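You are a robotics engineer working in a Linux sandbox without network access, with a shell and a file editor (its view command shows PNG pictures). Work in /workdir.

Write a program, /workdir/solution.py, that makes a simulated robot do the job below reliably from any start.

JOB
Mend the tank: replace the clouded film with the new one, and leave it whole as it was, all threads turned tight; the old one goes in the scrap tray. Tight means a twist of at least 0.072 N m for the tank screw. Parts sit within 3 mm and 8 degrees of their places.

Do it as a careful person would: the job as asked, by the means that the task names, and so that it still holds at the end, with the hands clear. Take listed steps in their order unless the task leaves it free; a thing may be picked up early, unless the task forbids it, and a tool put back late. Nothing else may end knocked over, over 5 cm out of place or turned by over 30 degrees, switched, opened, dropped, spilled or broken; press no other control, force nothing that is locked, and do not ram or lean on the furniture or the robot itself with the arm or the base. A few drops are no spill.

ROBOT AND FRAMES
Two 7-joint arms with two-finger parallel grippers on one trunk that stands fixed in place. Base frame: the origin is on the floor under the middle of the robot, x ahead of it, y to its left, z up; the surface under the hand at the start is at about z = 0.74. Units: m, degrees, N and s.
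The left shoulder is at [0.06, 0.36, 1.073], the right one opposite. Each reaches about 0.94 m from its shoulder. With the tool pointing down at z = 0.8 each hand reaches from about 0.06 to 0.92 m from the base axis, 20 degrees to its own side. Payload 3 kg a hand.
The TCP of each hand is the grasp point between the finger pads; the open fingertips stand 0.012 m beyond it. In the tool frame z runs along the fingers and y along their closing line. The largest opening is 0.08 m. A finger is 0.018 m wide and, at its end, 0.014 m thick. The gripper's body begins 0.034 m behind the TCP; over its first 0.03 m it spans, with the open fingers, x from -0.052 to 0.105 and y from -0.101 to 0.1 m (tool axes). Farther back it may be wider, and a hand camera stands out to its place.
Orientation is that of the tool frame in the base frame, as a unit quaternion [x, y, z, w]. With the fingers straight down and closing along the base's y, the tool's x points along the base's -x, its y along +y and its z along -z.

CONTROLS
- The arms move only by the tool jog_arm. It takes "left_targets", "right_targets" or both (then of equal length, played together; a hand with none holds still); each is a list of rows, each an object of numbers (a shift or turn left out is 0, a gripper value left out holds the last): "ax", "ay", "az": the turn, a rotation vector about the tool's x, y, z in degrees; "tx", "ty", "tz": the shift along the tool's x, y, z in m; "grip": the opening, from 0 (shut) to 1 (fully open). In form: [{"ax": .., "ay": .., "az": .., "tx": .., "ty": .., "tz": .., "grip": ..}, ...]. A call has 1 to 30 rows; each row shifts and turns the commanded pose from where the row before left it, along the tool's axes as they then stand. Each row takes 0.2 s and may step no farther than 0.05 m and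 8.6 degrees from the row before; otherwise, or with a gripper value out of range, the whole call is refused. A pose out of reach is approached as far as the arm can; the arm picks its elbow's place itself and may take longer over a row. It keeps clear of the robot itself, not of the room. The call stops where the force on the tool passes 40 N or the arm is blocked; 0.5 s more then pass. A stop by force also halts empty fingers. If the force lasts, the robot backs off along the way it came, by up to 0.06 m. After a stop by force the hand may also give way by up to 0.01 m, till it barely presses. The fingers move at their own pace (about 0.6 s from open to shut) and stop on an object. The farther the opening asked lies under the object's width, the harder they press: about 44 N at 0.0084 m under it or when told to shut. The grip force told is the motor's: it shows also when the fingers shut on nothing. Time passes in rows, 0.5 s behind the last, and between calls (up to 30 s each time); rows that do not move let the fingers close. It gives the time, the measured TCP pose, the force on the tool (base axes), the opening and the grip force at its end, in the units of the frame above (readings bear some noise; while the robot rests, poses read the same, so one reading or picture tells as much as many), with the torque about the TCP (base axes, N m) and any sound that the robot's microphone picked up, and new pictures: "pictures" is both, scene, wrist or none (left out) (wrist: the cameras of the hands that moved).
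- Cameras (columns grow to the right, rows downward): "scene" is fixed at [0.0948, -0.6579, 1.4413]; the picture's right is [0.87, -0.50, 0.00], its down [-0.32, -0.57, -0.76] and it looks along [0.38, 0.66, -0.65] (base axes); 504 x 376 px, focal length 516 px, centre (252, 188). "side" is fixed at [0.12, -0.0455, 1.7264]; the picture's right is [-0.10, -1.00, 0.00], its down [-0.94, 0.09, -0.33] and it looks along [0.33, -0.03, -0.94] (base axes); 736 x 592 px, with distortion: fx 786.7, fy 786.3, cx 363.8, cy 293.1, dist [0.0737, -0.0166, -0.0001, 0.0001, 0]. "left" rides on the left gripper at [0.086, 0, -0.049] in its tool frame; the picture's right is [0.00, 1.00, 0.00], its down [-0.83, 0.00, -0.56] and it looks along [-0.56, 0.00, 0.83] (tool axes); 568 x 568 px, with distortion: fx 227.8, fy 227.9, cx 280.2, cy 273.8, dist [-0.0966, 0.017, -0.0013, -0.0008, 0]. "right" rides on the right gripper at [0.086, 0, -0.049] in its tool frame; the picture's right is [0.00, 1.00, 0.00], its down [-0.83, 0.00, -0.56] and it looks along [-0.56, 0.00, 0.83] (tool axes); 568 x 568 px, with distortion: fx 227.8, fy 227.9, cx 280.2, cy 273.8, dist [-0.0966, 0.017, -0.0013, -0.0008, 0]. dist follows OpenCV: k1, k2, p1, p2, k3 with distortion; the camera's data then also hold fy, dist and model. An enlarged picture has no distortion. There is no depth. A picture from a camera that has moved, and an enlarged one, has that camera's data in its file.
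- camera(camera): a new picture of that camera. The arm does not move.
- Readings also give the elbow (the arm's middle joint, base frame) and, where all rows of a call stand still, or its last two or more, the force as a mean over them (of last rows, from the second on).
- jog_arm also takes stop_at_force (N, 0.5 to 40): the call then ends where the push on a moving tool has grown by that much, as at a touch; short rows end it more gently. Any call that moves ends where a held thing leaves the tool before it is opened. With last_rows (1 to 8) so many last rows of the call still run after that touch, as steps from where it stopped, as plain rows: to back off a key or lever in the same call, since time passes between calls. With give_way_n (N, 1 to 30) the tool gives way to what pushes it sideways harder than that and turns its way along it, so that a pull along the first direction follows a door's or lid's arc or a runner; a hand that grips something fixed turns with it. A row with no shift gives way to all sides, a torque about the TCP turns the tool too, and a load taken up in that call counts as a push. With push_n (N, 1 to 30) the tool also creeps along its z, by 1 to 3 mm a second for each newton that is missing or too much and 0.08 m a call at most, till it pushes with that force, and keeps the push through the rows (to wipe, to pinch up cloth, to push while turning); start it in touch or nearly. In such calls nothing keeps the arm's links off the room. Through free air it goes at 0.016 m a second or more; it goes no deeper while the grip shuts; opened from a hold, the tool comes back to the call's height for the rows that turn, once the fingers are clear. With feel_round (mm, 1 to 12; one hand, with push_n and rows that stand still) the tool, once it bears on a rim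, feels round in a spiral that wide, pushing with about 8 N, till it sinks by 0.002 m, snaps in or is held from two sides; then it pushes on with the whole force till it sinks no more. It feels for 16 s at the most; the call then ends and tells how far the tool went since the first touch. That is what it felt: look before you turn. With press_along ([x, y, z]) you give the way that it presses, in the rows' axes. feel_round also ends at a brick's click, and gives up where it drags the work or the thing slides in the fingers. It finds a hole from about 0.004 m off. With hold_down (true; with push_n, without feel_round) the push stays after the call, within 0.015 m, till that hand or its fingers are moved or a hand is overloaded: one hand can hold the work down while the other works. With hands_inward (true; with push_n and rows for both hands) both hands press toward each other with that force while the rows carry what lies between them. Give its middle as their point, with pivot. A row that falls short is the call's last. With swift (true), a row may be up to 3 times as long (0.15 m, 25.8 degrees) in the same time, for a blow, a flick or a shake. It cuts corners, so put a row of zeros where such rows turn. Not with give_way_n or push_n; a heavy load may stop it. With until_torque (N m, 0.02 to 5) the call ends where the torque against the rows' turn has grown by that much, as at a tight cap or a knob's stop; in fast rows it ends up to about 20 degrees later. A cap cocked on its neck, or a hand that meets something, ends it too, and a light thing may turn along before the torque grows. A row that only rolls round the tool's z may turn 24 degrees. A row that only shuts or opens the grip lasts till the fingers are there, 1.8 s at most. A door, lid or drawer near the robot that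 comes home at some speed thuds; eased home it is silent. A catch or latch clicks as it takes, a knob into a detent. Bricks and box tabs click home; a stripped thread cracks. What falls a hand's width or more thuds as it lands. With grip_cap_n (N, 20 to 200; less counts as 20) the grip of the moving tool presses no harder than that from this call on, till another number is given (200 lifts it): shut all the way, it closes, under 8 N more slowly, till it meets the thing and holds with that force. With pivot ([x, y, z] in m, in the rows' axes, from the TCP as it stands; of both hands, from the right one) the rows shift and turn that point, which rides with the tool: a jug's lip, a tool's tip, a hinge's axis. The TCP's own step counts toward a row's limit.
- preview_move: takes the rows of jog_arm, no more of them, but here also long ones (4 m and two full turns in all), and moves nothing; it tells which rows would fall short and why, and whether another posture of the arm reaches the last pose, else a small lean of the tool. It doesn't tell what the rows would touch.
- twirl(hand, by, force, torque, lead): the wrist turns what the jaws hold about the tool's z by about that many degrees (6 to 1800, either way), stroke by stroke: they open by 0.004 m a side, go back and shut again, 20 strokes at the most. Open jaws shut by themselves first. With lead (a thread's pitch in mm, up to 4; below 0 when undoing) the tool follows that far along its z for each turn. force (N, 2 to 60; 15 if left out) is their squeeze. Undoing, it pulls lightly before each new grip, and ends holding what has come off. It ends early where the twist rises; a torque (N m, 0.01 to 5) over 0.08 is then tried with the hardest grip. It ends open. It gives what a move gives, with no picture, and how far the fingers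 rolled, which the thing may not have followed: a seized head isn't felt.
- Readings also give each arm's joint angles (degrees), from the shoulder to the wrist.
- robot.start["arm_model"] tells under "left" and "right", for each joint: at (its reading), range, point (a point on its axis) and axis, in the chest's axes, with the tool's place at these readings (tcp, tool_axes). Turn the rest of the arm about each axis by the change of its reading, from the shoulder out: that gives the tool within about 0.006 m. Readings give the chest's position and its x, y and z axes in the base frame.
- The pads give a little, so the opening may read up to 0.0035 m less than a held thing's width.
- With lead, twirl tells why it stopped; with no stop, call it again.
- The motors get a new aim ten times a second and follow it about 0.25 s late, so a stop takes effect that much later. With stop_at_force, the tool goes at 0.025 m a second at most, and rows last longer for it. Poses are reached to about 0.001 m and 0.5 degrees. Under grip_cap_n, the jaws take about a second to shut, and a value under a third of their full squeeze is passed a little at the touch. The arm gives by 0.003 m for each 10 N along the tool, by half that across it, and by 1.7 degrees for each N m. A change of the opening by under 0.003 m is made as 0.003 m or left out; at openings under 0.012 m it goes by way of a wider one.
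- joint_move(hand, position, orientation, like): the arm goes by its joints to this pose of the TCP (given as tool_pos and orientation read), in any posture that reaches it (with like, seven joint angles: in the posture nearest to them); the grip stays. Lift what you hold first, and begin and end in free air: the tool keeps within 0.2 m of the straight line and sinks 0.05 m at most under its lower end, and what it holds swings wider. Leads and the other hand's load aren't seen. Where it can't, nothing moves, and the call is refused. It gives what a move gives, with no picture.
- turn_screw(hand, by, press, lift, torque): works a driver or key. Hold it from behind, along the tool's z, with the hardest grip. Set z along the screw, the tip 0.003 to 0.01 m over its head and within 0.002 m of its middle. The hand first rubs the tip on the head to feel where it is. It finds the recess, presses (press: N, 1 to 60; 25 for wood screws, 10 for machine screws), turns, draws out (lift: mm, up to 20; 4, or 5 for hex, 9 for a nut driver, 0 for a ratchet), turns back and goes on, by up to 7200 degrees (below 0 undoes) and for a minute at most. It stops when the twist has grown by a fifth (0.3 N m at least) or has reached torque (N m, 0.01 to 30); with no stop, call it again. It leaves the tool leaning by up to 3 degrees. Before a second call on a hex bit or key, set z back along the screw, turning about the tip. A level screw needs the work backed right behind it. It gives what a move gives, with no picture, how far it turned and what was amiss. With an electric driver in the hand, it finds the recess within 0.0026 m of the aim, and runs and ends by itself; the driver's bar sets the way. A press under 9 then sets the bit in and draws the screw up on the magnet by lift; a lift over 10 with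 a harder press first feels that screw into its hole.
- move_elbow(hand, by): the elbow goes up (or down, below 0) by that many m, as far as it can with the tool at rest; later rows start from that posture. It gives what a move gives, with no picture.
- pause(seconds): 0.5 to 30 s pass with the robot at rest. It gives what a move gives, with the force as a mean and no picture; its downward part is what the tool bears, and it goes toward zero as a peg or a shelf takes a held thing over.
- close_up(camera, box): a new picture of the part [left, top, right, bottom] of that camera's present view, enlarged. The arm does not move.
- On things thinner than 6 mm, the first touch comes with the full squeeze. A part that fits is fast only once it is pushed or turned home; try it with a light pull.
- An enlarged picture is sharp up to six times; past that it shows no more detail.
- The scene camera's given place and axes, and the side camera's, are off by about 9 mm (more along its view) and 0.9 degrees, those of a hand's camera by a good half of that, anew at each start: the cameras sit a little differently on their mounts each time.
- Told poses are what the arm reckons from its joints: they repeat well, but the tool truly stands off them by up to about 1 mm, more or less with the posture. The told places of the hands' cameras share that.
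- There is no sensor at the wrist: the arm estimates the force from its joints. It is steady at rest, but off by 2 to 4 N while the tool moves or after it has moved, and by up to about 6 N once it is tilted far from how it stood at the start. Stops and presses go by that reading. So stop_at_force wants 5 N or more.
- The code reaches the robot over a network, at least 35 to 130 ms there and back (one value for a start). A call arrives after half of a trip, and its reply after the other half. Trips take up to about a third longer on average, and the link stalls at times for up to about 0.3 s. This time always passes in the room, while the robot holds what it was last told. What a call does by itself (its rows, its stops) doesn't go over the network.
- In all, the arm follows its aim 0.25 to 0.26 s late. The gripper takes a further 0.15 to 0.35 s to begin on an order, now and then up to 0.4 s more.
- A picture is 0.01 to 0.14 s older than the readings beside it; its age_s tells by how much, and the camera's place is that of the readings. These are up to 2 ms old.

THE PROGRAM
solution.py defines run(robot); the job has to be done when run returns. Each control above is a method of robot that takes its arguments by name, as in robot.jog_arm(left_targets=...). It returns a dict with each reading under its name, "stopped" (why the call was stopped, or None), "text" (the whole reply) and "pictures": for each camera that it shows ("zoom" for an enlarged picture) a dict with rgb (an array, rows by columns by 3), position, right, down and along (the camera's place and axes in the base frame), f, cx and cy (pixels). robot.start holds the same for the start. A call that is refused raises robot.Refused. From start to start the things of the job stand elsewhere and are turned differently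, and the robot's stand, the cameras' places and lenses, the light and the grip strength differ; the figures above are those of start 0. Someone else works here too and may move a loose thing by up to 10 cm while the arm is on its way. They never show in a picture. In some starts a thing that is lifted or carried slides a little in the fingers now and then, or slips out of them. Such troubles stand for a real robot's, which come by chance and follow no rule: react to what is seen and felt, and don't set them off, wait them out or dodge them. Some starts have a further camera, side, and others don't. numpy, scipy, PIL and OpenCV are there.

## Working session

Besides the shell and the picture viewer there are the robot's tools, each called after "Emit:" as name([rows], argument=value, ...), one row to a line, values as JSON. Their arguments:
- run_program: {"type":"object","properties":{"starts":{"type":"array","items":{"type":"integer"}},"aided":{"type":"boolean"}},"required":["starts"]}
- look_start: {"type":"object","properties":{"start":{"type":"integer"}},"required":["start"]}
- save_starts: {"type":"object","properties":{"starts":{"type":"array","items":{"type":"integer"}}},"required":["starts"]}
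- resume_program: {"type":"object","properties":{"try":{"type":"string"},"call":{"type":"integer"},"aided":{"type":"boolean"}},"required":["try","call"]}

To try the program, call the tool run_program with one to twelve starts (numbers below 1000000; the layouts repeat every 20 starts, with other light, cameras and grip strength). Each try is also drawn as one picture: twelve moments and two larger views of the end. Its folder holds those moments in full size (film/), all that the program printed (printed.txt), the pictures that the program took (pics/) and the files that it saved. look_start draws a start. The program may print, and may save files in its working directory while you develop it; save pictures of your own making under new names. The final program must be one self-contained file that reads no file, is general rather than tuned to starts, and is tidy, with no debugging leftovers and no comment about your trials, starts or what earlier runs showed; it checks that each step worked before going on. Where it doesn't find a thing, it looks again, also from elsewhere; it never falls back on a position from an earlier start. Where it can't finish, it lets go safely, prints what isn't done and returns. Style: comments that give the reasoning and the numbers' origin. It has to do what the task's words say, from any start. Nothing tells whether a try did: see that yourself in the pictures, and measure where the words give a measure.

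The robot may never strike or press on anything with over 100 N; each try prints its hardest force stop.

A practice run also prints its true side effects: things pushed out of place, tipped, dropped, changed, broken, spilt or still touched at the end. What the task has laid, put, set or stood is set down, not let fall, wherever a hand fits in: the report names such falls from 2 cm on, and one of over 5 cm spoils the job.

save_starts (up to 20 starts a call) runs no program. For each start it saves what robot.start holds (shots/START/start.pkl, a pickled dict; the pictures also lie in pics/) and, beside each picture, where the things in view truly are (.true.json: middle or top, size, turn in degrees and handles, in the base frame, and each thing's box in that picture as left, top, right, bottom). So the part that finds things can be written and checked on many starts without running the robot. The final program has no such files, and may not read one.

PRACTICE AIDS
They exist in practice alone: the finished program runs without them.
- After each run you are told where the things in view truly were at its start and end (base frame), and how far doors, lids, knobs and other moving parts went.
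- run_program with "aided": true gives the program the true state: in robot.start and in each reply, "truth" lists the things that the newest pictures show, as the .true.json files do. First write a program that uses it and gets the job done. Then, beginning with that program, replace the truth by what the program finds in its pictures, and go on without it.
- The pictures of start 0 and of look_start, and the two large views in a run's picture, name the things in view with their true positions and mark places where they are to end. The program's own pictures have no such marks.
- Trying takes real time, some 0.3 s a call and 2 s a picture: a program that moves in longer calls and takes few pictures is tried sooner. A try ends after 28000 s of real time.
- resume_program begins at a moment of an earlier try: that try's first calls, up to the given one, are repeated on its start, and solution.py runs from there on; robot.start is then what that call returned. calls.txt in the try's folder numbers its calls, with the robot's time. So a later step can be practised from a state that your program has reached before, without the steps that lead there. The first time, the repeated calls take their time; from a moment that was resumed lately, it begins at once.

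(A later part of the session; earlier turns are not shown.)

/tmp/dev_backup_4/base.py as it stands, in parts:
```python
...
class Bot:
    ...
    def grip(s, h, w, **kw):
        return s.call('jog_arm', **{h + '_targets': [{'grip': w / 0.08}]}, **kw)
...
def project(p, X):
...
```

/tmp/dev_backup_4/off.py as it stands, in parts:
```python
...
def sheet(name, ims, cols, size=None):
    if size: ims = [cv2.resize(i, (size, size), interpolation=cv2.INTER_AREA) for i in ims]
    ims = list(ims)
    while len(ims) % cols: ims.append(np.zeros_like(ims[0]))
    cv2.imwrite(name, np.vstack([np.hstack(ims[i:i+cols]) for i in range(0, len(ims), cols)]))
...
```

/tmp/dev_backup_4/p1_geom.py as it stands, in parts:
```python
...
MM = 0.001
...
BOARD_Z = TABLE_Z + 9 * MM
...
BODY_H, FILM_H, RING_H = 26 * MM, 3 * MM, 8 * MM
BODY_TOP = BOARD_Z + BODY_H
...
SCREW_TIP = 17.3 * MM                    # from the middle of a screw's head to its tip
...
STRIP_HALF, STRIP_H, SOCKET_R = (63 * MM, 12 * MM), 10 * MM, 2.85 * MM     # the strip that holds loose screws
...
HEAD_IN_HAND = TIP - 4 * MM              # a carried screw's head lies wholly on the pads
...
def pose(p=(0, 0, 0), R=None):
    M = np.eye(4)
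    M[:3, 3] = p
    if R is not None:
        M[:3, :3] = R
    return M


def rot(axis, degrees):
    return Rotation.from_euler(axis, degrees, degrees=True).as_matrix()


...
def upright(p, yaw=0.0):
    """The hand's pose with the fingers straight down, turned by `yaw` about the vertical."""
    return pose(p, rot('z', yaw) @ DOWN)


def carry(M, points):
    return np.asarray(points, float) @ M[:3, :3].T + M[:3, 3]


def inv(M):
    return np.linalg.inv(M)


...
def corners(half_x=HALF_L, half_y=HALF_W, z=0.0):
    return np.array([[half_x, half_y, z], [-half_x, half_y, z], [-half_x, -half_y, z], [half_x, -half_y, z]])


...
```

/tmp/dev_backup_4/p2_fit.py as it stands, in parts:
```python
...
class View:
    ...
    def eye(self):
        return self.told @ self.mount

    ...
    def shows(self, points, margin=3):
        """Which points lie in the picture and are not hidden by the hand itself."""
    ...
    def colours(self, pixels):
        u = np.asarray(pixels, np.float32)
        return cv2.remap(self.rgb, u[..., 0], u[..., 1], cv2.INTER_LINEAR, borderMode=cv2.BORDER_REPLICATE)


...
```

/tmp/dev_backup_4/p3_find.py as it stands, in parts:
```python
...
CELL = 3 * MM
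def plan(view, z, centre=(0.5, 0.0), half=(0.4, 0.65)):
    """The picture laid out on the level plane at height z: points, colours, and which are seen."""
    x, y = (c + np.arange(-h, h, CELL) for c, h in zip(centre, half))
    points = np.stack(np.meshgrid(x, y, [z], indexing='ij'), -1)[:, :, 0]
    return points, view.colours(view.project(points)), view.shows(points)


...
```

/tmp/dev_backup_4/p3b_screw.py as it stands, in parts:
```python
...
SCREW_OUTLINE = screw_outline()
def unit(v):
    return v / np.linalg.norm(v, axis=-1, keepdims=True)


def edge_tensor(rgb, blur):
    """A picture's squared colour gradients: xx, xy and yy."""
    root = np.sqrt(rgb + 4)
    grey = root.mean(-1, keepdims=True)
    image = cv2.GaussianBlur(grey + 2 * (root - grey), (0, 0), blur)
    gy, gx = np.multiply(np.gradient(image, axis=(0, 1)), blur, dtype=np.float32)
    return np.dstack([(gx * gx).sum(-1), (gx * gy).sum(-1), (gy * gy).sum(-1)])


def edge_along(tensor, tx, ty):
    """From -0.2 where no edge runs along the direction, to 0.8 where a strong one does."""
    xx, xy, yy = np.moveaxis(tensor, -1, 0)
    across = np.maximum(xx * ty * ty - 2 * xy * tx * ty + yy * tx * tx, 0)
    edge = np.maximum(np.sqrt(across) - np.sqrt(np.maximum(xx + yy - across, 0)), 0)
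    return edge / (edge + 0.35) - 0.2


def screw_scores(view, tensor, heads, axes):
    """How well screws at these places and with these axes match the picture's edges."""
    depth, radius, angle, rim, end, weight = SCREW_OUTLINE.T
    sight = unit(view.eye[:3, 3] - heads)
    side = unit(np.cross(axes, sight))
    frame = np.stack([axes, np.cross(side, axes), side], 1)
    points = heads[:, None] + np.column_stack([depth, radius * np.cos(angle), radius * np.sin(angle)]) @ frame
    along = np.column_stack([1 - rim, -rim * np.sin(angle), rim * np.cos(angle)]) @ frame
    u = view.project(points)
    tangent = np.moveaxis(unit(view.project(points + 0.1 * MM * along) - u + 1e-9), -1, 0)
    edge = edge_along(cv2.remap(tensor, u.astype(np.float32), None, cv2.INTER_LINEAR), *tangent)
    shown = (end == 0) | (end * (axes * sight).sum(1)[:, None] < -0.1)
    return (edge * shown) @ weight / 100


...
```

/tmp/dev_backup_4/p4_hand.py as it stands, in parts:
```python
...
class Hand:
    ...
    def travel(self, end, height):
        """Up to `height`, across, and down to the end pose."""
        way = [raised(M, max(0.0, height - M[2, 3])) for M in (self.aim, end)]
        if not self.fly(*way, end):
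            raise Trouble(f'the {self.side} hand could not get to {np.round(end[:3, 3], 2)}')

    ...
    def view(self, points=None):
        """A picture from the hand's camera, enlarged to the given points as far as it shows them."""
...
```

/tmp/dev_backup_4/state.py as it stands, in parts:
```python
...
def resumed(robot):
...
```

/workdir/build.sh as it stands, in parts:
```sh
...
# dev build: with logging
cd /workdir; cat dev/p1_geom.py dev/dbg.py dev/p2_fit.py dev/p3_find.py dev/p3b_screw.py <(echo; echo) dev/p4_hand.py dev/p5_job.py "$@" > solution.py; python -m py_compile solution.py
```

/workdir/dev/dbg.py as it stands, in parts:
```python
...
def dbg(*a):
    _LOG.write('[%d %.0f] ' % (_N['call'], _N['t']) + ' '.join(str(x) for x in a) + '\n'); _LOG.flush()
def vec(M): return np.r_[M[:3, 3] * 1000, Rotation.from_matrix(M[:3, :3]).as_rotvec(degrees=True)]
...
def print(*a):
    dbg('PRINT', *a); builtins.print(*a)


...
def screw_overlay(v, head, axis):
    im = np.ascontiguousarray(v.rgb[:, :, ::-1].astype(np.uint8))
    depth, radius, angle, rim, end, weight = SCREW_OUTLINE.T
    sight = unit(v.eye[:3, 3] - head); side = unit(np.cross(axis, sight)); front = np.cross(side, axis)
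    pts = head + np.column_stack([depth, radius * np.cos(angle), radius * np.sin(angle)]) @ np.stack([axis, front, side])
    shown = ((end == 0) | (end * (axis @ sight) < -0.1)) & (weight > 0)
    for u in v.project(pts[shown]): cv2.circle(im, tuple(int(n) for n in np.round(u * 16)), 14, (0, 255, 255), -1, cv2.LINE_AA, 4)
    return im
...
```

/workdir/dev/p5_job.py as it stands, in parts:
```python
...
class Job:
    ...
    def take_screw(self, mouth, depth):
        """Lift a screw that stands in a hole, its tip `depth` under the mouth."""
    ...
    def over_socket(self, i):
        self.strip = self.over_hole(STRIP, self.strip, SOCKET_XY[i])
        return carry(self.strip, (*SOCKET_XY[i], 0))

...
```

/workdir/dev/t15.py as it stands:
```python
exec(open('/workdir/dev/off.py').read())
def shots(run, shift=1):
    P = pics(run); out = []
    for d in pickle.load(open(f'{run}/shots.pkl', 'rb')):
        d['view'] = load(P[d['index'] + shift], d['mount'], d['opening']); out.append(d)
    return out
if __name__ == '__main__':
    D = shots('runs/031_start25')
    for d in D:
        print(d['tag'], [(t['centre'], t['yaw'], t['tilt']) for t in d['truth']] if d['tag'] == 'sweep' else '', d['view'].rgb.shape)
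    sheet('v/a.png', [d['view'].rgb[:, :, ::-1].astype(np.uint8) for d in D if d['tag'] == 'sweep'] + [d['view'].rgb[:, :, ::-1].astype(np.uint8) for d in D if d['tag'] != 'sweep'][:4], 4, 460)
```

View /workdir/v/a.png

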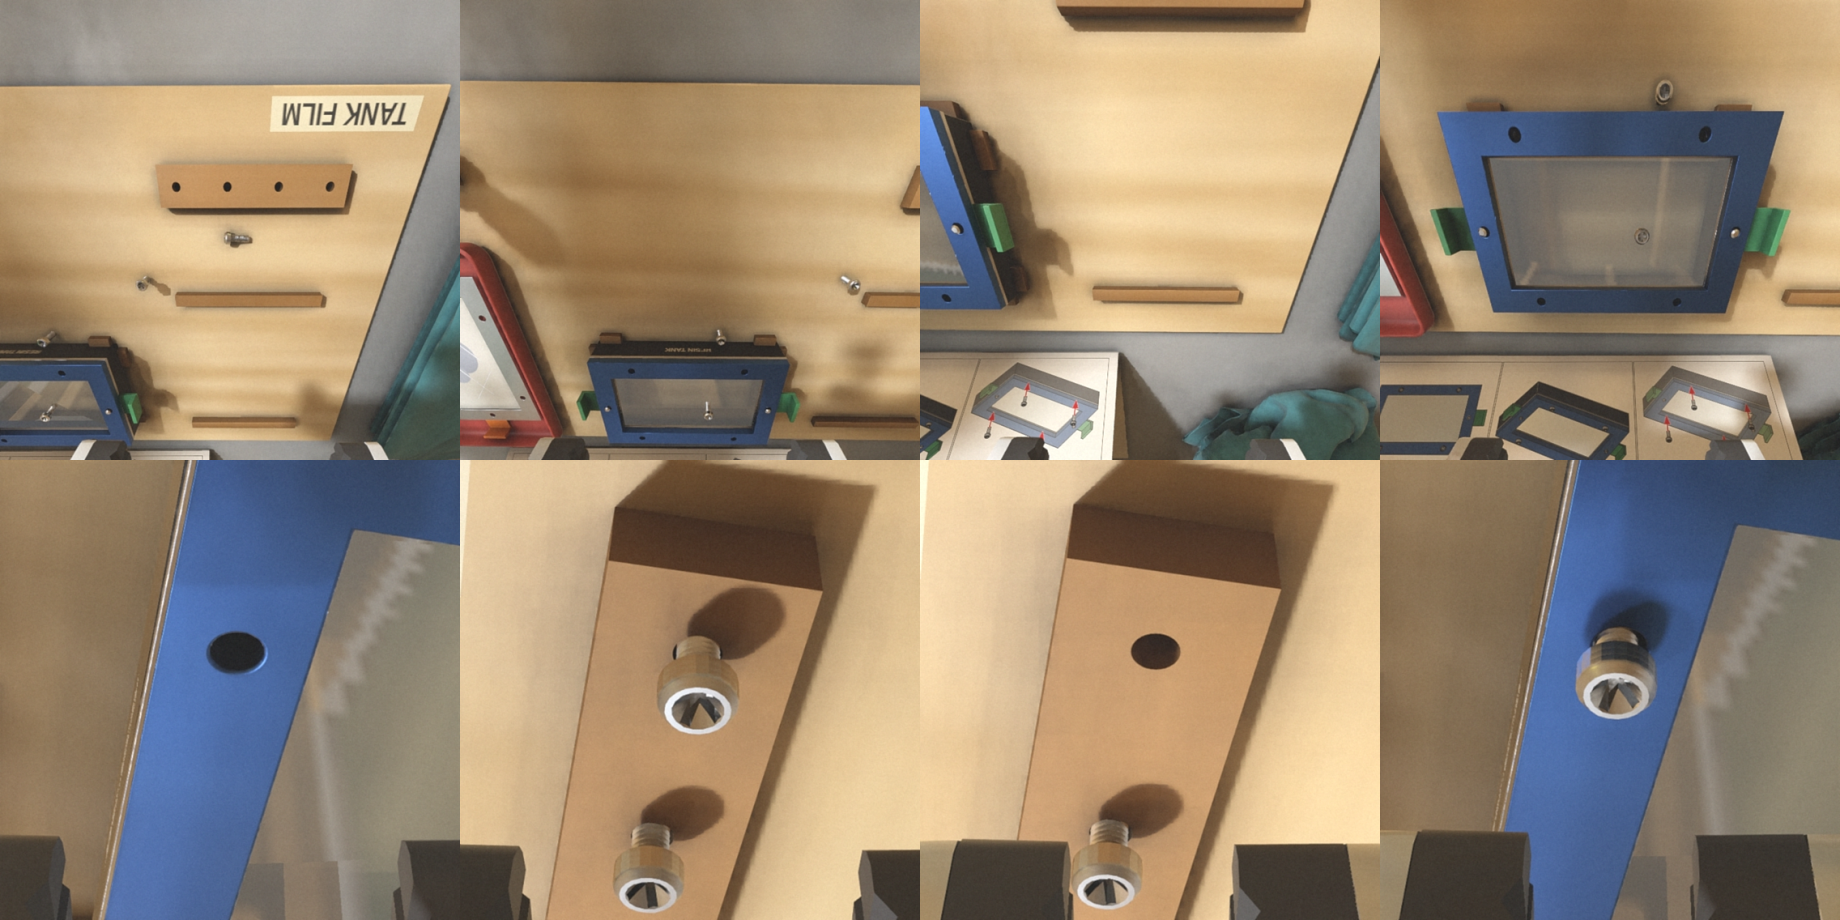

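```bash
cd /workdir; cp -r dev /tmp/dev_backup_5; grep -h SITS runs/026_*/log.txt | sed -E 's/ +/ /g' | cut -c1-90 | head -40
cat > dev/t16.py <<'EOF'
exec(open('/workdir/dev/t15.py').read().split("if __name__")[0])
def dbg_screw(*a): pass
D = shots('runs/031_start25')
T = np.array([t['centre'] for t in D[-1]['truth']])
def ray_to(view, pts, z):
    e = view.eye[:3, 3]; r = pts - e
    return e + r * ((z - e[2]) / r[..., 2])[..., None]
def spot_screws(view, z, centre, half):
    points, rgb, seen = plan(view, z + 4 * MM, centre, half)
    u = view.project(points).astype(np.float32)
    scale = view.focal[0] / np.linalg.norm(np.r_[centre, z] - view.eye[:3, 3])
    tensor = edge_tensor(view.rgb, max(0.5 * MM * scale, 0.7))
    soft = tensor / (np.sqrt(tensor[..., :1] + tensor[..., 2:]) + 0.35) ** 2
    xx, xy, yy = np.moveaxis(cv2.remap(cv2.GaussianBlur(soft, (0, 0), 3 * MM * scale), u, None, cv2.INTER_LINEAR), -1, 0)
    busy = ((xx + yy) / 2 - np.hypot((xx - yy) / 2, xy)) * seen
    peaks = (busy == cv2.dilate(busy, np.ones((7, 7)))) & (busy > 0.02)
    out = []
    turns = np.radians(np.arange(0, 360, 15))
    axes = np.vstack([np.column_stack([np.cos(turns), np.sin(turns), -0.16 + 0 * turns]), (0, 0, -1), (0, 0, 1)]); axes = unit(axes)
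    lift = np.r_[[4.4 * MM] * 24, SCREW_TIP, 2 * MM]
    grid = np.stack(np.meshgrid(*[np.arange(-7, 7.1, 1) * MM] * 2, [0]), -1).reshape(-1, 3)
    for p, b in zip(points[peaks], busy[peaks]):
        mid = ray_to(view, (p + grid)[:, None], z + lift + 3 * MM * axes[:, 2])
        heads = (mid - 3 * MM * axes).reshape(-1, 3); A = np.tile(axes, (len(grid), 1))
        s = screw_scores(view, tensor, heads, A); k = s.argmax()
        out.append((s[k], b, heads[k], A[k]))
    return sorted(out, key=lambda o: -o[0])
for d in D:
    if d['tag'] != 'sweep': continue
    t0 = time.time(); out = spot_screws(d['view'], BOARD_Z, d['centre'][:2], (0.1, 0.13))
    print(len(out), 'cands %.1f s' % (time.time() - t0))
    for s, b, h, a in out[:8]:
        uT = d['view'].project(T); miss = np.linalg.norm(uT - d['view'].project(h + 7.6 * MM * a), axis=1)
        print('  %.2f busy %.2f' % (s, b), h * 1000, a, 'TRUE %d' % miss.argmin() if miss.min() < 10 else '')
EOF
python dev/t16.py
```

```text
[191 446] SITS [208.86 93.92 -17.61 7.5 0.45 -4.72]
[216 483] SITS [ 0.17 -0.4 -0. 0.26 0.06 -0.04]
[326 610] SITS [-0.26 0.07 0.21 -0.19 0.18 -0.05]
[256 520] SITS [-1.61 0.72 12.66 14.28 -0.06 -0.2 ]
[315 578] SITS [-4.06 -0.14 13. 14.51 0.07 0.05]
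[377 643] SITS [-0.54 0.25 13.17 14.54 0.13 -0.34]
[436 700] SITS [-1.75 -1.05 12.15 14.28 -0.14 0.21]
[495 753] SITS [-0.43 0.74 12.36 14.3 -0.02 -0.42]
[553 805] SITS [ 0.2 -0.52 12.15 14.22 -0.15 0.13]
[208 483] SITS [-0.65 -1.09 -0.1 -0.19 -0.04 -0.01]
[318 617] SITS [-0.14 0.28 -0.09 -0.07 0.11 0.06]
[252 516] SITS [-1.81 -0.05 12.52 14.48 0.05 -0.21]
[313 577] SITS [-0.43 -1.54 13.11 14.4 0.04 0.26]
[374 642] SITS [-0.59 -1.42 13.24 14.47 -0.01 0.25]
[433 702] SITS [-0.65 0.16 12.93 14.46 -0.03 -0.14]
[491 756] SITS [-0.82 -0.25 12.85 14.49 -0.05 -0.18]
[549 810] SITS [-0.43 -0.01 12.79 14.51 -0.02 -0.21]
[200 462] SITS [-0.31 0.76 -0.62 0.31 0.11 0.1 ]
[337 619] SITS [-0.08 -0.23 0.2 -0.15 0.08 0.25]
[202 468] SITS [-0.2 0.56 -0.25 0.3 0.13 -0.19]
[339 628] SITS [-0.08 -0.09 -0.1 -0.15 0.09 -0.04]
[133 384] SITS [-0.58 0.03 -0.06 -0.16 -0.02 -0.11]
[172 465] SITS [-4.87 3.62 0.23 -0.19 -0.05 -0.01]
[187 480] SITS [-4.75 3.17 -0.05 -0.01 -0.1 -0.22]
[205 502] SITS [-2.83 1.74 4.45 -3.75 0.58 -0.45]
[220 517] SITS [-3.21 1.81 3.25 -3.6 -0.01 -0.43]
[302 612] SITS [223.54 -11.43 -18.92 -4.77 -0.5 -12.04]
[333 643] SITS [223.38 -11.54 -19.03 -4.83 -0.5 -12.06]
[356 666] SITS [223.46 -11.33 -19.05 -4.85 -0.47 -12.05]
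[424 748] SITS [-0.37 0.96 6.92 -3.97 4.74 -0.28]
[482 804] SITS [-0.32 -1.09 -0.04 -3.9 -0.11 0.17]
[540 862] SITS [-0.88 -0.61 -0.02 -3.9 -0.12 0.37]
[203 472] SITS [-0.24 0.1 0.23 0.16 0.02 0.05]
[314 603] SITS [-0.15 -0.11 0.06 -0.16 0.04 -0.24]
[201 479] SITS [-0.8 -0.21 -0.33 0.16 0.24 0.1 ]
[311 613] SITS [-0.23 -0.04 -0.03 0.01 0.23 -0.01]
[200 476] SITS [ 0.28 0.02 -0.01 0.23 0.07 0.14]
[310 610] SITS [-0.1 0.72 0.05 -0.07 0.1 -0.23]
[203 478] SITS [ 0.02 -0.32 0.29 0.22 0.02 0.14]
[314 612] SITS [-0.94 -0.61 -0.08 -0.22 -0. -0.25]
18 cands 2.2 s
  0.41 busy 0.17 [343.55 225.12 766.3 ] [ 0.  0. -1.] 
  0.38 busy 0.16 [343.55 258.37 766.3 ] [ 0.  0. -1.] 
  0.33 busy 0.18 [343.55 191.87 766.3 ] [ 0.  0. -1.] 
  0.32 busy 0.21 [308.68 278.01 753.4 ] [ 0.    0.99 -0.16] 
  0.31 busy 0.20 [309.68 323.02 753.4 ] [ 0.    0.99 -0.16] 
  0.27 busy 0.11 [358.55 307.21 753.4 ] [-0.95  0.26 -0.16] 
  0.25 busy 0.16 [308.68 307.02 753.4 ] [ 0.    0.99 -0.16] 
  0.24 busy 0.19 [408.15 157.68 766.3 ] [ 0.  0. -1.] TRUE 0
10 cands 1.3 s
  0.34 busy 0.22 [460.38  56.44 766.3 ] [ 0.  0. -1.] TRUE 1
  0.20 busy 0.10 [481.74  20.91 753.4 ] [-0.   -0.99 -0.16] 
  0.17 busy 0.06 [478.97   6.08 753.4 ] [ 0.26  0.95 -0.16] 
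  0.17 busy 0.11 [465.73 106.94 753.4 ] [-0.   -0.99 -0.16] 
  0.17 busy 0.11 [469.5  -41.22 753.4 ] [-0.26 -0.95 -0.16] 
  0.16 busy 0.11 [409.85 155.76 753.4 ] [ 0.95 -0.26 -0.16] 
  0.16 busy 0.12 [465.73  93.01 753.4 ] [ 0.    0.99 -0.16] 
  0.14 busy 0.11 [472.17 -64.6  753.4 ] [ 0.86 -0.49 -0.16] 
16 cands 1.8 s
  0.25 busy 0.17 [517.73 109.91 753.4 ] [ 0.99  0.   -0.16] 
  0.20 busy 0.15 [546.27 113.39 753.4 ] [-0.86 -0.49 -0.16] 
  0.16 busy 0.08 [471.82 106.67 753.4 ] [ 0.95 -0.26 -0.16] 
  0.15 busy 0.02 [644.51 194.8  753.4 ] [-0.26 -0.95 -0.16] 
  0.14 busy 0.14 [592.95  95.76 753.4 ] [ 0.26 -0.95 -0.16] 
  0.13 busy 0.12 [581.62 305.07 753.4 ] [ 0.7  -0.7  -0.16] 
  0.13 busy 0.08 [476.77 121.   753.4 ] [-0.7  -0.7  -0.16] 
  0.12 busy 0.08 [586.27 114.5  751.  ] [0. 0. 1.] 
40 cands 4.6 s
  0.29 busy 0.20 [460.79  57.36 766.3 ] [ 0.  0. -1.] TRUE 1
  0.26 busy 0.19 [531.07 -60.41 766.3 ] [ 0.  0. -1.] 
  0.25 busy 0.13 [547.27 -94.61 753.4 ] [-0.86 -0.49 -0.16] 
  0.25 busy 0.13 [478.84 -28.12 766.3 ] [ 0.  0. -1.] 
  0.24 busy 0.20 [489.82 -51.31 753.4 ] [ 0.95 -0.26 -0.16] 
  0.22 busy 0.20 [531.07 115.29 766.3 ] [ 0.  0. -1.] 
  0.22 busy 0.09 [468.82 127.22 753.4 ] [ 0.95  0.26 -0.16] 
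  0.21 busy 0.13 [582.36 -27.17 766.3 ] [ 0.  0. -1.] 
```

```bash
cd /workdir; python - <<'EOF'
import re
s = open('dev/p3b_screw.py').read()
a = s.index('def screw_scores'); 
new = '''def screw_scores(view, tensor, heads, axes, length=np.inf):
    """How well screws at these places and with these axes match the picture's edges.

    Only `length` of a screw is looked for, from the middle of its head on."""
    depth, radius, angle, rim, end, weight = SCREW_OUTLINE[SCREW_OUTLINE[:, 0] < length].T
    sight = unit(view.eye[:3, 3] - heads)
    side = unit(np.cross(axes, sight) + 1e-9)
    frame = np.stack([axes, np.cross(side, axes), side], 1)
    points = heads[:, None] + np.column_stack([depth, radius * np.cos(angle), radius * np.sin(angle)]) @ frame
    along = np.column_stack([1 - rim, -rim * np.sin(angle), rim * np.cos(angle)]) @ frame
    u = view.project(points)
    tangent = np.moveaxis(unit(view.project(points + 0.1 * MM * along) - u + 1e-9), -1, 0)
    edge = edge_along(cv2.remap(tensor, u.astype(np.float32), None, cv2.INTER_LINEAR), *tangent)
    shown = (end == 0) | (end * (axes * sight).sum(1)[:, None] < -0.1)
    return (edge * shown) @ weight / 100


def fit_screw(views, heads, axes, slack, length=np.inf):
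    """The screw that best matches some close-ups, from many guesses: its head, axis and score.

    Every round tries random changes and drops the worse half of the guesses.  One picture shows
    the distance only by the screw's size; `slack` (m) is how far off that may be in the first."""
    random = np.random.default_rng(0)
    middle, eye = heads.mean(0), views[0].eye[:3, 3]
    distance, sight = np.linalg.norm(middle - eye), unit(middle - eye)
    for stride, tries in ((1, 1), (1, 6), (1, 12), (0.8, 25), (0.6, 50), (0.45, 100), (0.3, 150), (0.2, 150), (0.1, 150)):
        noise = stride * random.normal(size=(len(heads), tries, 7))
        noise[:, 0] = 0
        heads = (heads[:, None] + 0.35 * MM * noise[..., :3] + min(slack, 1.5 * MM) * noise[..., 6:] * sight).reshape(-1, 3)
        axes = unit(axes[:, None] + np.radians(3) * noise[..., 3:6]).reshape(-1, 3)
        scores = np.mean([screw_scores(view, edge_tensor(view, middle, (0.08 + 0.25 * stride) * MM), heads, axes, length)
                          for view in views], 0)
        merit = (scores - 0.004 * ((np.linalg.norm(heads - eye, axis=1) - distance) / slack) ** 2).reshape(-1, tries)
        best = merit.argmax(1) + tries * np.arange(len(merit))
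        best = best[np.argsort(-merit.max(1))[:max(len(merit) // 2, 4)]]
        heads, axes, score = heads[best], axes[best], scores[best[0]]
    return heads[0], axes[0], score


def held_screw(view):
    """The pose in the hand of a screw held by its head, which can swing about the closing line; or None."""
    x, swing = (a.ravel() for a in np.meshgrid(np.arange(-6, 6.1, 0.75) * MM, np.radians(np.arange(-100, 101, 8))))
    heads = carry(view.tool, np.column_stack([x, 0 * x, 0 * x + HEAD_IN_HAND]))
    axes = np.column_stack([np.sin(swing), 0 * x, np.cos(swing)]) @ view.tool[:3, :3].T
    head, axis, score = fit_screw([view], heads, axes, 1.5 * MM)
    x, y, z = axis @ view.tool[:3, :3]
    held = pose(carry(inv(view.tool), head), Rotation.from_euler('xy', (-np.arcsin(y), np.arctan2(x, z))).as_matrix())
    dbg_screw(view, head, axis, score, held)  #DBG
    return held if score > 0.25 else None                  # true fits score 0.35 to 0.65


def square(half, step):
    """Level offsets on a grid."""
    steps = np.arange(-half, half + step / 2, step)
    return np.stack(np.meshgrid(steps, steps, [0.0]), -1).reshape(-1, 3)


def at_height(view, points, z):
    """The points that look the same from the camera, but lie at height z."""
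    eye = view.eye[:3, 3]
    return eye + (points - eye) * ((z - eye[2]) / (points[..., 2] - eye[2]))[..., None]


def standing_screw(view, mouth, depth):
    """The head of a screw that stands in a hole, its tip `depth` under the mouth; or None.

    It may lean, which takes its head up to 3 mm aside."""
    proud = SCREW_TIP - depth
    heads = mouth + (0, 0, proud) + square(3 * MM, 0.6 * MM)
    head, axis, score = fit_screw([view], heads, unit(mouth - (0, 0, depth) - heads), 1.5 * MM, proud - 1 * MM)
    angle = np.radians(np.arange(0, 360, 10))
    out = np.column_stack([np.cos(angle), np.sin(angle), 0 * angle])
    rim = mouth + square(1.2 * MM, 0.2 * MM)[:, None] + 3 * MM * out
    u = view.project(rim)
    tangent = np.moveaxis(unit(view.project(rim + 0.1 * MM * np.cross(out, (0, 0, 1))) - u), -1, 0)
    hole = edge_along(cv2.remap(edge_tensor(view, mouth, 0.2 * MM), u.astype(np.float32), None, cv2.INTER_LINEAR), *tangent)
    hole = np.quantile(hole, 0.25, axis=1).max()
    dbg_hole(view, head, axis, score, hole, mouth)  #DBG
    return at_height(view, head, mouth[2] + proud) if score > hole else None
'''
s = s[:a] + new
s = s.replace('''def edge_tensor(rgb, blur):
    """A picture's squared colour gradients: xx, xy and yy."""
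    root = np.sqrt(rgb + 4)
''', '''def edge_tensor(view, point, blur):
    """A picture's squared colour gradients xx, xy and yy, after a blur that measures `blur` (m) at the point."""
    blur *= view.focal[0] / np.linalg.norm(point - view.eye[:3, 3])
    root = np.sqrt(view.rgb + 4)
''')
open('dev/p3b_screw.py', 'w').write(s)
EOF
cat > dev/t17.py <<'EOF'
exec(open('/workdir/dev/t15.py').read().split("if __name__")[0])
def dbg_screw(*a): pass
def dbg_hole(view, head, axis, score, hole, mouth): print('   score %.2f hole %.2f' % (score, hole), (head - mouth) * 1000, axis)
for run in ('runs/031_start25', 'runs/030_start30'):
  for d in shots(run):
    if d['tag'] == 'sweep': continue
    t0 = time.time(); print(d['tag'], end='')
    standing_screw(d['view'], d['mouth'], 0.0119 if 'ring' in d['tag'] else STRIP_H)
print(time.time() - t0)
EOF
python dev/t17.py
```

```text
ring empty   score -0.01 hole 0.63 [-0.25  0.47  4.2 ] [-0.32  0.09 -0.94]
strip full   score 0.34 hole -0.02 [-0.14  1.31  8.01] [ 0.    0.04 -1.  ]
strip empty   score -0.03 hole 0.69 [-0.11  1.23  5.37] [-0.05 -0.05 -1.  ]
ring full   score 0.35 hole 0.34 [-0.13  0.22  6.01] [ 0.03 -0.   -1.  ]
ring empty   score -0.02 hole 0.60 [-0.11  0.32  3.98] [-0.33  0.07 -0.94]
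strip full   score 0.35 hole 0.02 [-0.5   1.48  8.23] [-0.01  0.04 -1.  ]
strip empty   score -0.03 hole 0.68 [-0.39  1.25  5.43] [ 0.02 -0.09 -1.  ]
ring full   score 0.32 hole 0.46 [0.1  0.11 6.13] [ 0.06  0.   -1.  ]
ring empty   score -0.01 hole 0.61 [0.47 1.19 4.18] [ 0.03  0.23 -0.97]
strip full   score 0.35 hole -0.07 [-0.75  1.07  8.45] [-0.01  0.04 -1.  ]
ring empty   score -0.02 hole 0.61 [0.05 0.77 4.58] [-0.38  0.02 -0.92]
strip full   score 0.34 hole -0.08 [-0.01  1.17  8.07] [ 0.    0.04 -1.  ]
ring empty   score -0.01 hole 0.62 [-0.37  0.61  4.48] [-0.3   0.14 -0.94]
strip full   score 0.37 hole -0.00 [-0.02  1.11  8.26] [ 0.    0.04 -1.  ]
strip empty   score -0.03 hole 0.66 [-0.23  1.61  5.91] [ 0.04  0.01 -1.  ]
ring full   score 0.38 hole 0.20 [-0.52  0.93  5.75] [-0.  0. -1.]
ring empty   score -0.01 hole 0.60 [4.51 2.06 4.14] [-0.1  -0.16 -0.98]
strip full   score 0.35 hole -0.07 [0.62 1.91 7.89] [-0.01  0.05 -1.  ]
strip empty   score -0.03 hole 0.67 [-0.51  1.46  5.66] [ 0.1   0.   -0.99]
ring full   score 0.34 hole 0.17 [-0.27  0.92  5.79] [ 0.05  0.01 -1.  ]
ring empty   score -0.02 hole 0.60 [0.69 1.39 4.31] [-0.02  0.24 -0.97]
strip full   score 0.34 hole -0.06 [0.44 0.15 7.69] [ 0.07 -0.   -1.  ]
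0.43519091606140137
```

```bash
cd /workdir; python - <<'EOF'
s = open('dev/p3b_screw.py').read()
a = s.index("    angle = np.radians(np.arange(0, 360, 10))")
s = s[:a] + '''    dbg_screw(view, head, axis, score, mouth=mouth)  #DBG
    return at_height(view, head, mouth[2] + proud) if score > 0.12 else None       # an empty hole scores about 0


def loose_screws(view, centre):
    """What looks like a fallen screw within 45 mm of a point on the board: heads, axes and scores, best first.

    The search is limited to busy spots, where edges of different directions meet."""
    tensor = edge_tensor(view, centre, 0.4 * MM)
    points = centre + square(45 * MM, CELL).reshape(31, 31, 3)
    scale = view.focal[0] / np.linalg.norm(centre - view.eye[:3, 3])
    spread = cv2.GaussianBlur(tensor / (np.sqrt(tensor[..., :1] + tensor[..., 2:]) + 0.35) ** 2, (0, 0), 3 * MM * scale)
    xx, xy, yy = np.moveaxis(cv2.remap(spread, view.project(points).astype(np.float32), None, cv2.INTER_LINEAR), -1, 0)
    busy = ((xx + yy) / 2 - np.hypot((xx - yy) / 2, xy)) * view.shows(points)
    # A screw lies on its head's rim and its tip, which makes it slope by 9 degrees; or it stands on either end.
    ways = np.array([rot('z', turn) @ rot('y', 9)[:, 0] for turn in range(0, 360, 12)] + [(0, 0, -1), (0, 0, 1)])
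    heights = np.r_[[4.4 * MM] * 30, SCREW_TIP, 2 * MM]
    found = []
    for spot in points[(busy == cv2.dilate(busy, np.ones((7, 7)))) & (busy > 0.02)]:
        for floor in (BOARD_Z, BODY_TOP + FILM_H):
            places = at_height(view, spot + square(6 * MM, 0.8 * MM)[:, None], floor + heights + 3 * MM * ways[:, 2])
            heads, axes = (places - 3 * MM * ways).reshape(-1, 3), np.tile(ways, (len(places), 1))
            best = np.argsort(-screw_scores(view, tensor, heads, axes))[:24]
            found.append(fit_screw([view], heads[best], axes[best], 5 * MM))
    return sorted(found, key=lambda screw: -screw[2])
'''
open('dev/p3b_screw.py', 'w').write(s)

s = open('dev/dbg.py').read()
a = s.index('def dbg_screw')
s = s[:a] + '''def dbg_screw(view, head, axis, score, held=None, mouth=None):
    if mouth is not None: dbg('    HOLE score %.2f' % score, 'off', (head - mouth) * 1000, 'axis', axis)
    else: dbg('    SCREW score %.2f' % score, 'head', head * 1000, 'axis', axis, '' if held is None else 'held %s' % vec(held))
    cv2.imwrite('fit_%03d_screw.jpg' % _N['call'], screw_overlay(view, head, axis))
_SHOTS = []
def keep(v, tag, **kw):
    tr = [t for t in _N.get('raw', []) if t['name'] == 'tank screw']
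    _SHOTS.append(dict(index=_N['pic'] - 1, call=_N['call'], tag=tag, mount=v.mount, opening=v.opening, truth=tr, **kw)); pickle.dump(_SHOTS, open('shots.pkl', 'wb'))
'''
open('dev/dbg.py', 'w').write(s)
EOF
cat > dev/x14.py <<'EOF'

def run(robot):
    job = resumed(robot); hand = job.left
    rnd = np.random.default_rng(_N['call'])
    hand.view()
    places = [(-0.10, 0.13), (0.0, 0.02), (-0.15, 0.2), (-0.075, 0.03)]
    for i, rel in enumerate(places):
        mouth = job.over_socket(i)
        job.take_screw(mouth, STRIP_H)
        p = job.tank[:3, 3] + (*rel, 0); p[2] = 0.825
        hand.travel(upright(p, rnd.uniform(-150, 0)) @ pose(R=rot('y', 0 if i == 3 else rnd.uniform(8, 20))), 0.828)
        hand.grip(0.03)
    hand.grip(0.08)
    for dx in (-0.2, -0.12, -0.04, 0.04):
        for dy in (0.28, 0.2, 0.12, 0.04, -0.04):
            c = job.tank[:3, 3] + (dx, dy, 0); c[2] = BOARD_Z + 4 * MM
            hand.travel(upright((c[0], c[1], 0.87), 0), 0.87)
            keep(hand.view(c + corners(0.035, 0.035)), 'tile', centre=c, tank=job.tank)
EOF
./build.sh dev/state.py dev/x14.py; head -5 dev/state.py | cut -c1-100; ls runs | tail -20
```

```text
# runs/026_start30/return_screws.pkl call 314
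# runs/026_start28/return_screws.pkl call 311
# runs/026_start24/return_screws.pkl call 337
# runs/026_start25/return_screws.pkl call 339
# runs/026_start20/return_screws.pkl call 326
025_start22
025_start23
025_start31
026_start20
026_start21
026_start22
026_start23
026_start24
026_start25
026_start26
026_start27
026_start28
026_start29
026_start30
026_start32
027_start30
028_start30
029_start30
030_start30
031_start25
```

Emit:
resume_program(try="026_start25", call=339, aided=true)

```text
start 25: the program ran to its end; ended at 749 s after 103 calls; force stops 0; side effects: none; picture: runs/032_start25/film.png
truly, at the start (base frame, m): film middle [0.513, 0.254, 0.766], turned -148.0 degrees; blue clamp ring middle [0.53, 0.025, 0.782], turned -90.0 degrees; tank screw middle [0.483, 0.075, 0.78], turned -90.0 degrees; tank screw middle [0.483, -0.025, 0.78], turned -90.0 degrees; tank screw middle [0.577, 0.075, 0.78], turned -90.0 degrees; tank screw middle [0.577, -0.025, 0.78], turned -90.0 degrees; clouded film middle [0.53, 0.025, 0.783], turned -90.0 degrees; scrap tray top [0.5, -0.205, 0.753], turned 90.0 degrees; resin tank leaflet middle [0.75, -0.013, 0.873], turned -89.0 degrees; scrap tray middle [0.5, -0.205, 0.76], turned -90.0 degrees; resin tank body middle [0.53, 0.025, 0.769], turned -90.0 degrees; stubby screwdriver middle [0.335, -0.142, 0.797], turned 95.0 degrees; resin tank parts board middle [0.46, 0.025, 0.759], turned -90.0 degrees; teal work t-shirt middle [0.799, 0.416, 0.781], its own corners (two of the hem, then the upper outer ends) [[0.843, 0.551, 0.742], [0.817, 0.415, 0.741], [0.722, 0.501, 0.743], [0.877, 0.485, 0.741]], the middle of its top edge [0.79, 0.276, 0.749], 13% lying open; folded teal t-shirt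 middle [0.476, 0.541, 0.769], turned -89.0 degrees; folded teal t-shirt middle [0.493, 0.546, 0.749], turned -91.0 degrees
truly, at the end (base frame, m): film middle [0.529, 0.027, 0.783], turned 90.0 degrees; blue clamp ring middle [0.53, 0.027, 0.782], turned -90.0 degrees; tank screw middle [0.427, 0.147, 0.752], turned 156.0 degrees; tank screw middle [0.453, 0.056, 0.758], turned -96.0 degrees; tank screw middle [0.377, 0.219, 0.752], turned 166.0 degrees; tank screw middle [0.545, 0.039, 0.78], turned 60.0 degrees; clouded film middle [0.498, -0.207, 0.761], turned 0.0 degrees; scrap tray top [0.5, -0.207, 0.753], turned 90.0 degrees; resin tank body middle [0.529, 0.027, 0.769], turned -90.0 degrees; resin tank parts board middle [0.46, 0.026, 0.759], turned -90.0 degrees; resin tank leaflet middle [0.75, -0.013, 0.873], turned -89.0 degrees; scrap tray middle [0.5, -0.207, 0.76], turned -90.0 degrees; stubby screwdriver middle [0.335, -0.141, 0.797], turned 95.0 degrees
```

```bash
cd /workdir; cat > dev/t18.py <<'EOF'
exec(open('/workdir/dev/t15.py').read().split("if __name__")[0])
exec('def screw_overlay' + open('dev/dbg.py').read().split('def screw_overlay')[1].split('def dbg_screw')[0])
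def dbg_screw(*a, **k): pass
run = sys.argv[1]; D = [d for d in shots(run) if d['tag'] == 'tile']
T = np.unique(np.array([t['centre'] for d in D for t in d['truth']]), axis=0); ims = []
for d in D:
    t0 = time.time(); out = loose_screws(d['view'], d['centre'])
    v = d['view']; uT = v.project(T)
    inside = [k for k in range(len(T)) if (np.abs(at_height(v, T[k], d['centre'][2]) - d['centre'])[:2] < 0.042).all()]
    print(d['centre'] * 1000, len(out), 'cands %.1f s' % (time.time() - t0), 'has', inside, '|', ' '.join('%.2f%s%s' % (s, 'slh'[0 if a[2] < -0.7 else 2 if a[2] > 0.7 else 1], '*%d' % np.linalg.norm(uT - v.project(h + 7.6 * MM * a), axis=1).argmin() if np.linalg.norm(uT - v.project(h + 7.6 * MM * a), axis=1).min() < 25 else '') for h, a, s in out[:6]))
    ims.append(screw_overlay(v, *out[0][:2]) if out else v.rgb[:, :, ::-1].astype(np.uint8))
sheet('v/a.png', ims, 5, 380)
EOF
python dev/t18.py runs/032_start25
```

```text
[328.69 306.95 753.  ] 18 cands 8.2 s has [] | 0.34l 0.32l 0.24l 0.21l 0.21l 0.18l
[328.69 226.95 753.  ] 12 cands 5.3 s has [] | 0.34l*0 0.23l 0.20l 0.19l*0 0.10l 0.08l
[328.69 146.95 753.  ] 4 cands 1.8 s has [] | 0.13l 0.06l 0.06l 0.02l
[328.69  66.95 753.  ] 0 cands 0.1 s has [] | 
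[328.69 -13.05 753.  ] 0 cands 0.1 s has [] | 
[408.69 306.95 753.  ] 4 cands 1.9 s has [] | 0.17l 0.13l 0.12l 0.08l
[408.69 226.95 753.  ] 6 cands 2.7 s has [0] | 0.20l*0 0.09l*0 0.08l 0.08l*0 0.06l 0.02l
[408.69 146.95 753.  ] 6 cands 2.5 s has [1] | 0.23l*1 0.12l*1 0.08l 0.07l*1 0.06l*1 0.04l
[408.69  66.95 753.  ] 2 cands 0.9 s has [] | 0.07l 0.05l
[408.69 -13.05 753.  ] 0 cands 0.0 s has [] | 
[488.69 306.95 753.  ] 2 cands 0.9 s has [] | 0.12l 0.08l
[488.69 226.95 753.  ] 0 cands 0.0 s has [] | 
[488.69 146.95 753.  ] 10 cands 4.5 s has [] | 0.22l 0.14l 0.14l 0.12l 0.11l 0.09l
[488.69  66.95 753.  ] 14 cands 6.3 s has [2] | 0.29s*2 0.18l 0.15s*2 0.11l 0.11l 0.11l
[488.69 -13.05 753.  ] 14 cands 6.1 s has [] | 0.13l 0.12l 0.10l 0.09l 0.05l 0.04l
[568.69 306.95 753.  ] 6 cands 2.4 s has [] | 0.12l 0.11l 0.10l 0.08l 0.07l 0.03l
[568.69 226.95 753.  ] 2 cands 0.8 s has [] | 0.03l -0.00l
[568.69 146.95 753.  ] 26 cands 10.9 s has [] | 0.27l 0.19l 0.17s 0.17l 0.13l 0.13l
[568.69  66.95 753.  ] 18 cands 7.5 s has [3] | 0.21l*3 0.15l*3 0.11l*3 0.09l 0.09h 0.08s
[568.69 -13.05 753.  ] 10 cands 4.0 s has [] | 0.16s 0.15l 0.08l 0.03l 0.03l 0.03s
```

View /workdir/v/a.png

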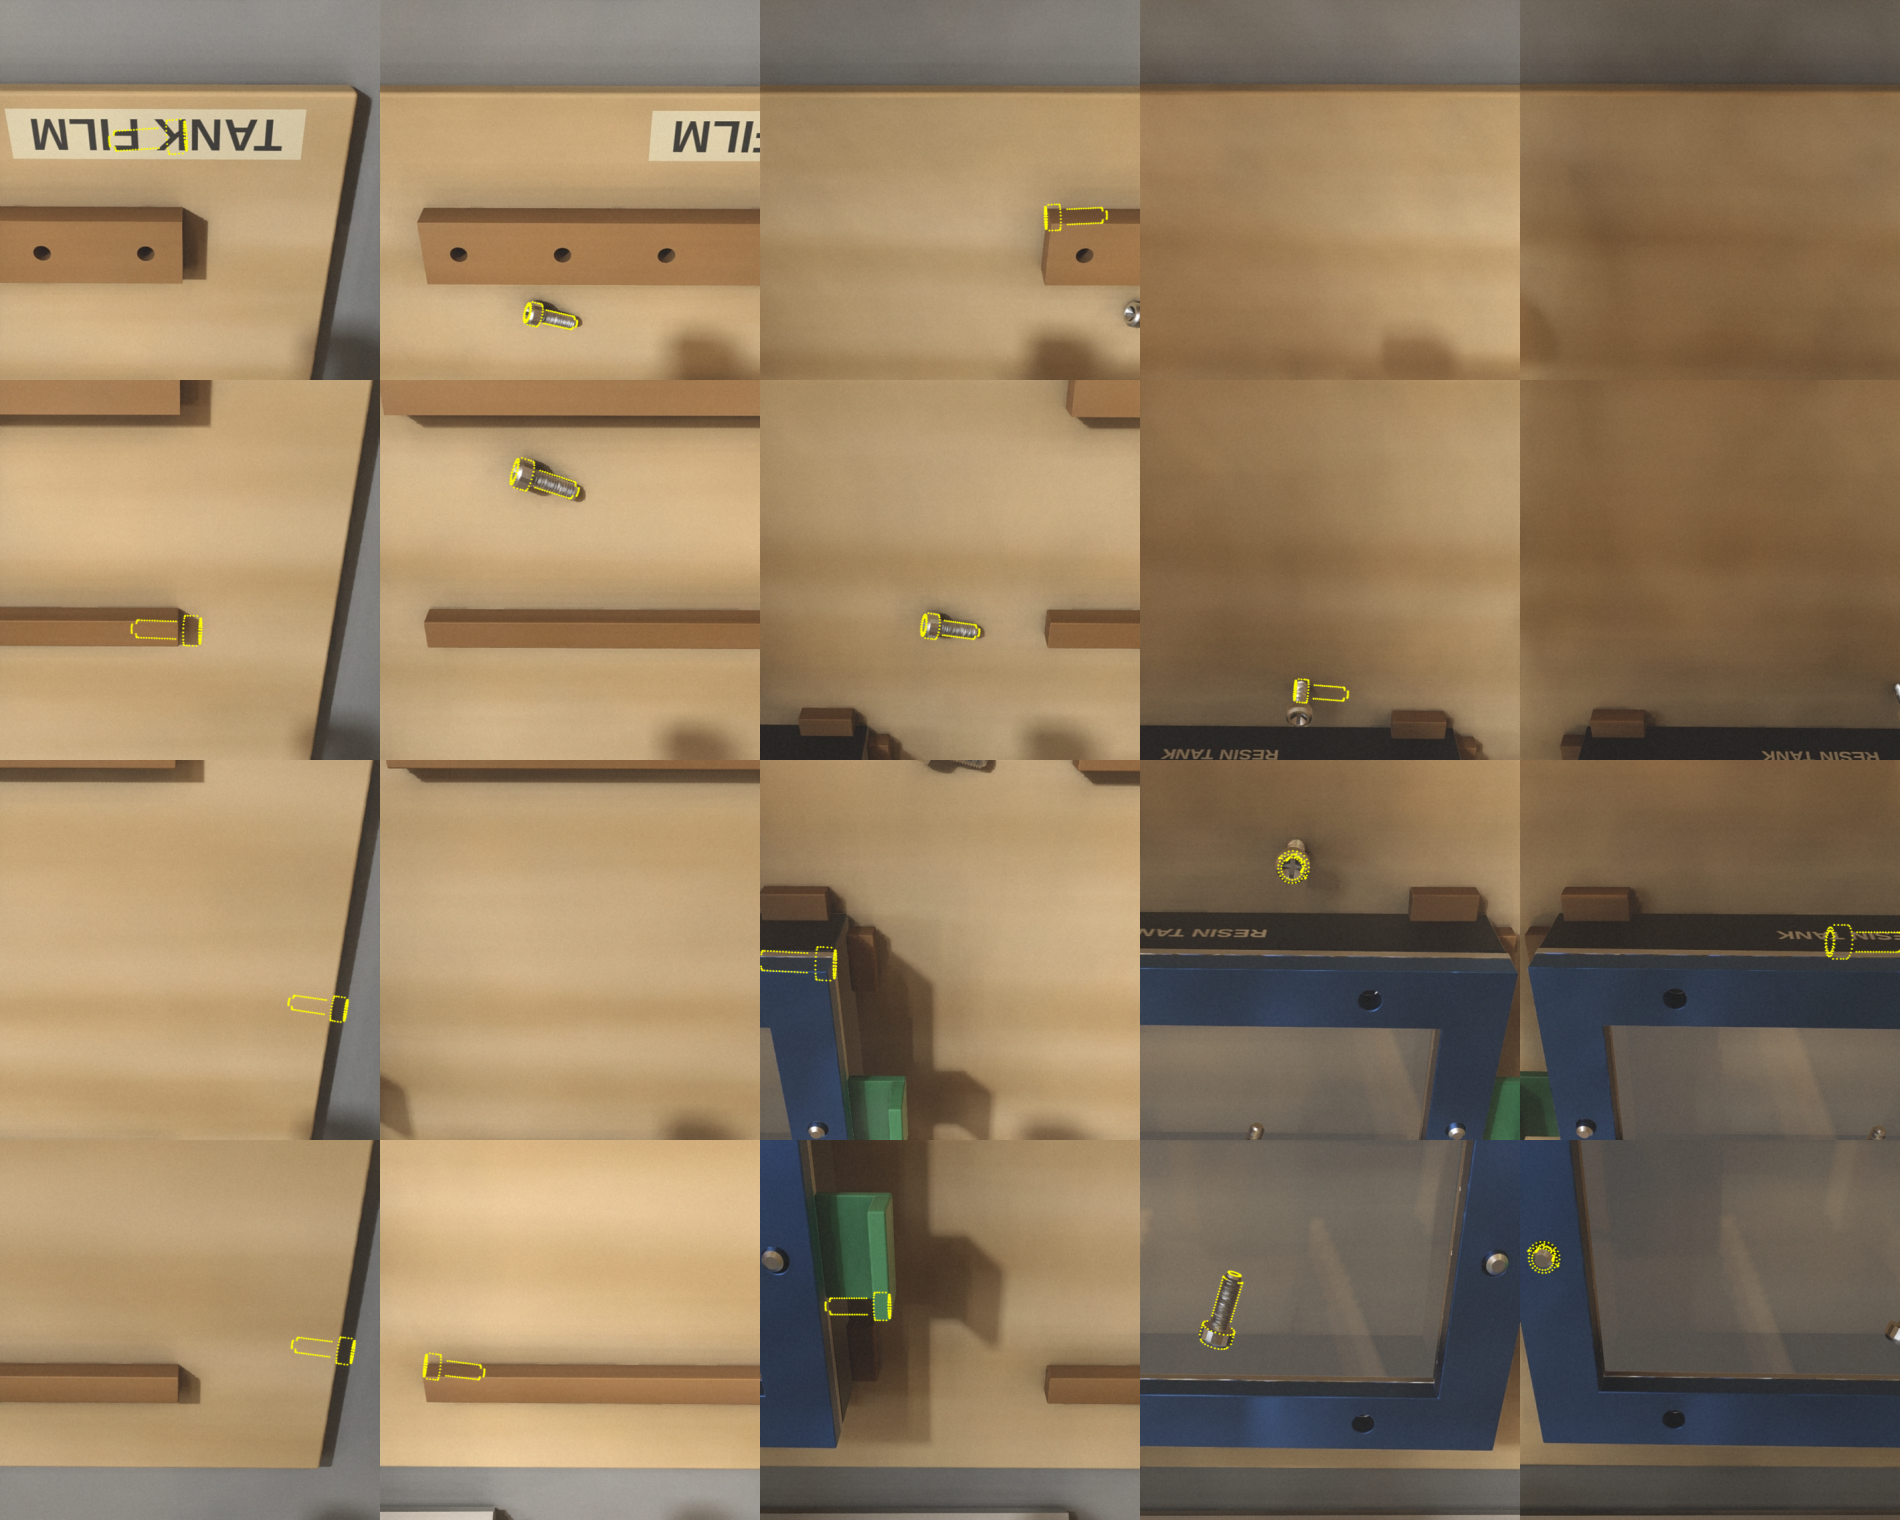

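```bash
cd /workdir; cat > dev/t19.py <<'EOF'
exec(open('/workdir/dev/t15.py').read().split("if __name__")[0])
run = sys.argv[1]; D = [d for d in shots(run) if d['tag'] == 'tile']; ims = []
for k in (1, 6, 7, 18, 13, 8, 0, 17):
    d = D[k]; v = d['view']; out = loose_screws(v, d['centre']); h, a, s = out[0]
    u = v.project(h + 6 * MM * a); ims.append(cv2.resize(cv2.getRectSubPix(np.ascontiguousarray(v.rgb[:, :, ::-1]).astype(np.uint8), (150, 150), tuple(map(float, u))), (450, 450), interpolation=cv2.INTER_CUBIC))
    sight = unit(v.eye[:3, 3] - h); side = unit(np.cross(a, sight)); front = np.cross(side, a)
    dep = np.arange(4, 15, 0.1) * MM; ang = np.radians([-45, -22, 0, 22, 45])
    P = h + dep[None, :, None] * a + 2.4 * MM * (np.cos(ang)[:, None, None] * front + np.sin(ang)[:, None, None] * side)
    g = np.sqrt(v.colours(v.project(P)).mean(-1) + 4); g -= g.mean(1, keepdims=True)
    per = np.array([0.5, 0.6, 0.7, 0.75, 0.8, 0.85, 0.9, 1.0, 1.1, 1.2, 1.4, 1.6, 2, 3]) * MM
    print(k, '%.2f' % s, np.abs(g * np.hanning(len(dep)) @ np.exp(2j * np.pi * dep[:, None] / per)).mean(0) / len(dep) * 4)
sheet('v/a.png', ims, 4)
EOF
python dev/t19.py runs/032_start25
```

```text
1 0.34 [0.01 0.03 0.05 0.1  0.18 0.13 0.07 0.13 0.16 0.23 0.2  0.29 0.26 0.26]
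6 0.20 [0.02 0.05 0.15 0.22 0.38 0.29 0.21 0.22 0.14 0.1  0.18 0.19 0.31 0.21]
7 0.23 [0.02 0.03 0.07 0.14 0.17 0.18 0.15 0.11 0.11 0.14 0.36 0.2  0.33 0.38]
18 0.21 [0.04 0.04 0.1  0.24 0.3  0.26 0.17 0.19 0.16 0.14 0.22 0.36 0.27 0.38]
13 0.29 [0.   0.   0.   0.   0.   0.   0.   0.01 0.   0.   0.01 0.01 0.01 0.04]
8 0.07 [0.01 0.01 0.02 0.02 0.02 0.03 0.03 0.03 0.04 0.03 0.03 0.03 0.03 0.04]
0 0.34 [0.06 0.12 0.19 0.16 0.12 0.15 0.23 0.39 0.48 0.5  0.41 0.3  0.65 1.46]
17 0.27 [0.01 0.02 0.02 0.02 0.04 0.06 0.06 0.07 0.07 0.08 0.09 0.09 0.08 0.18]
```

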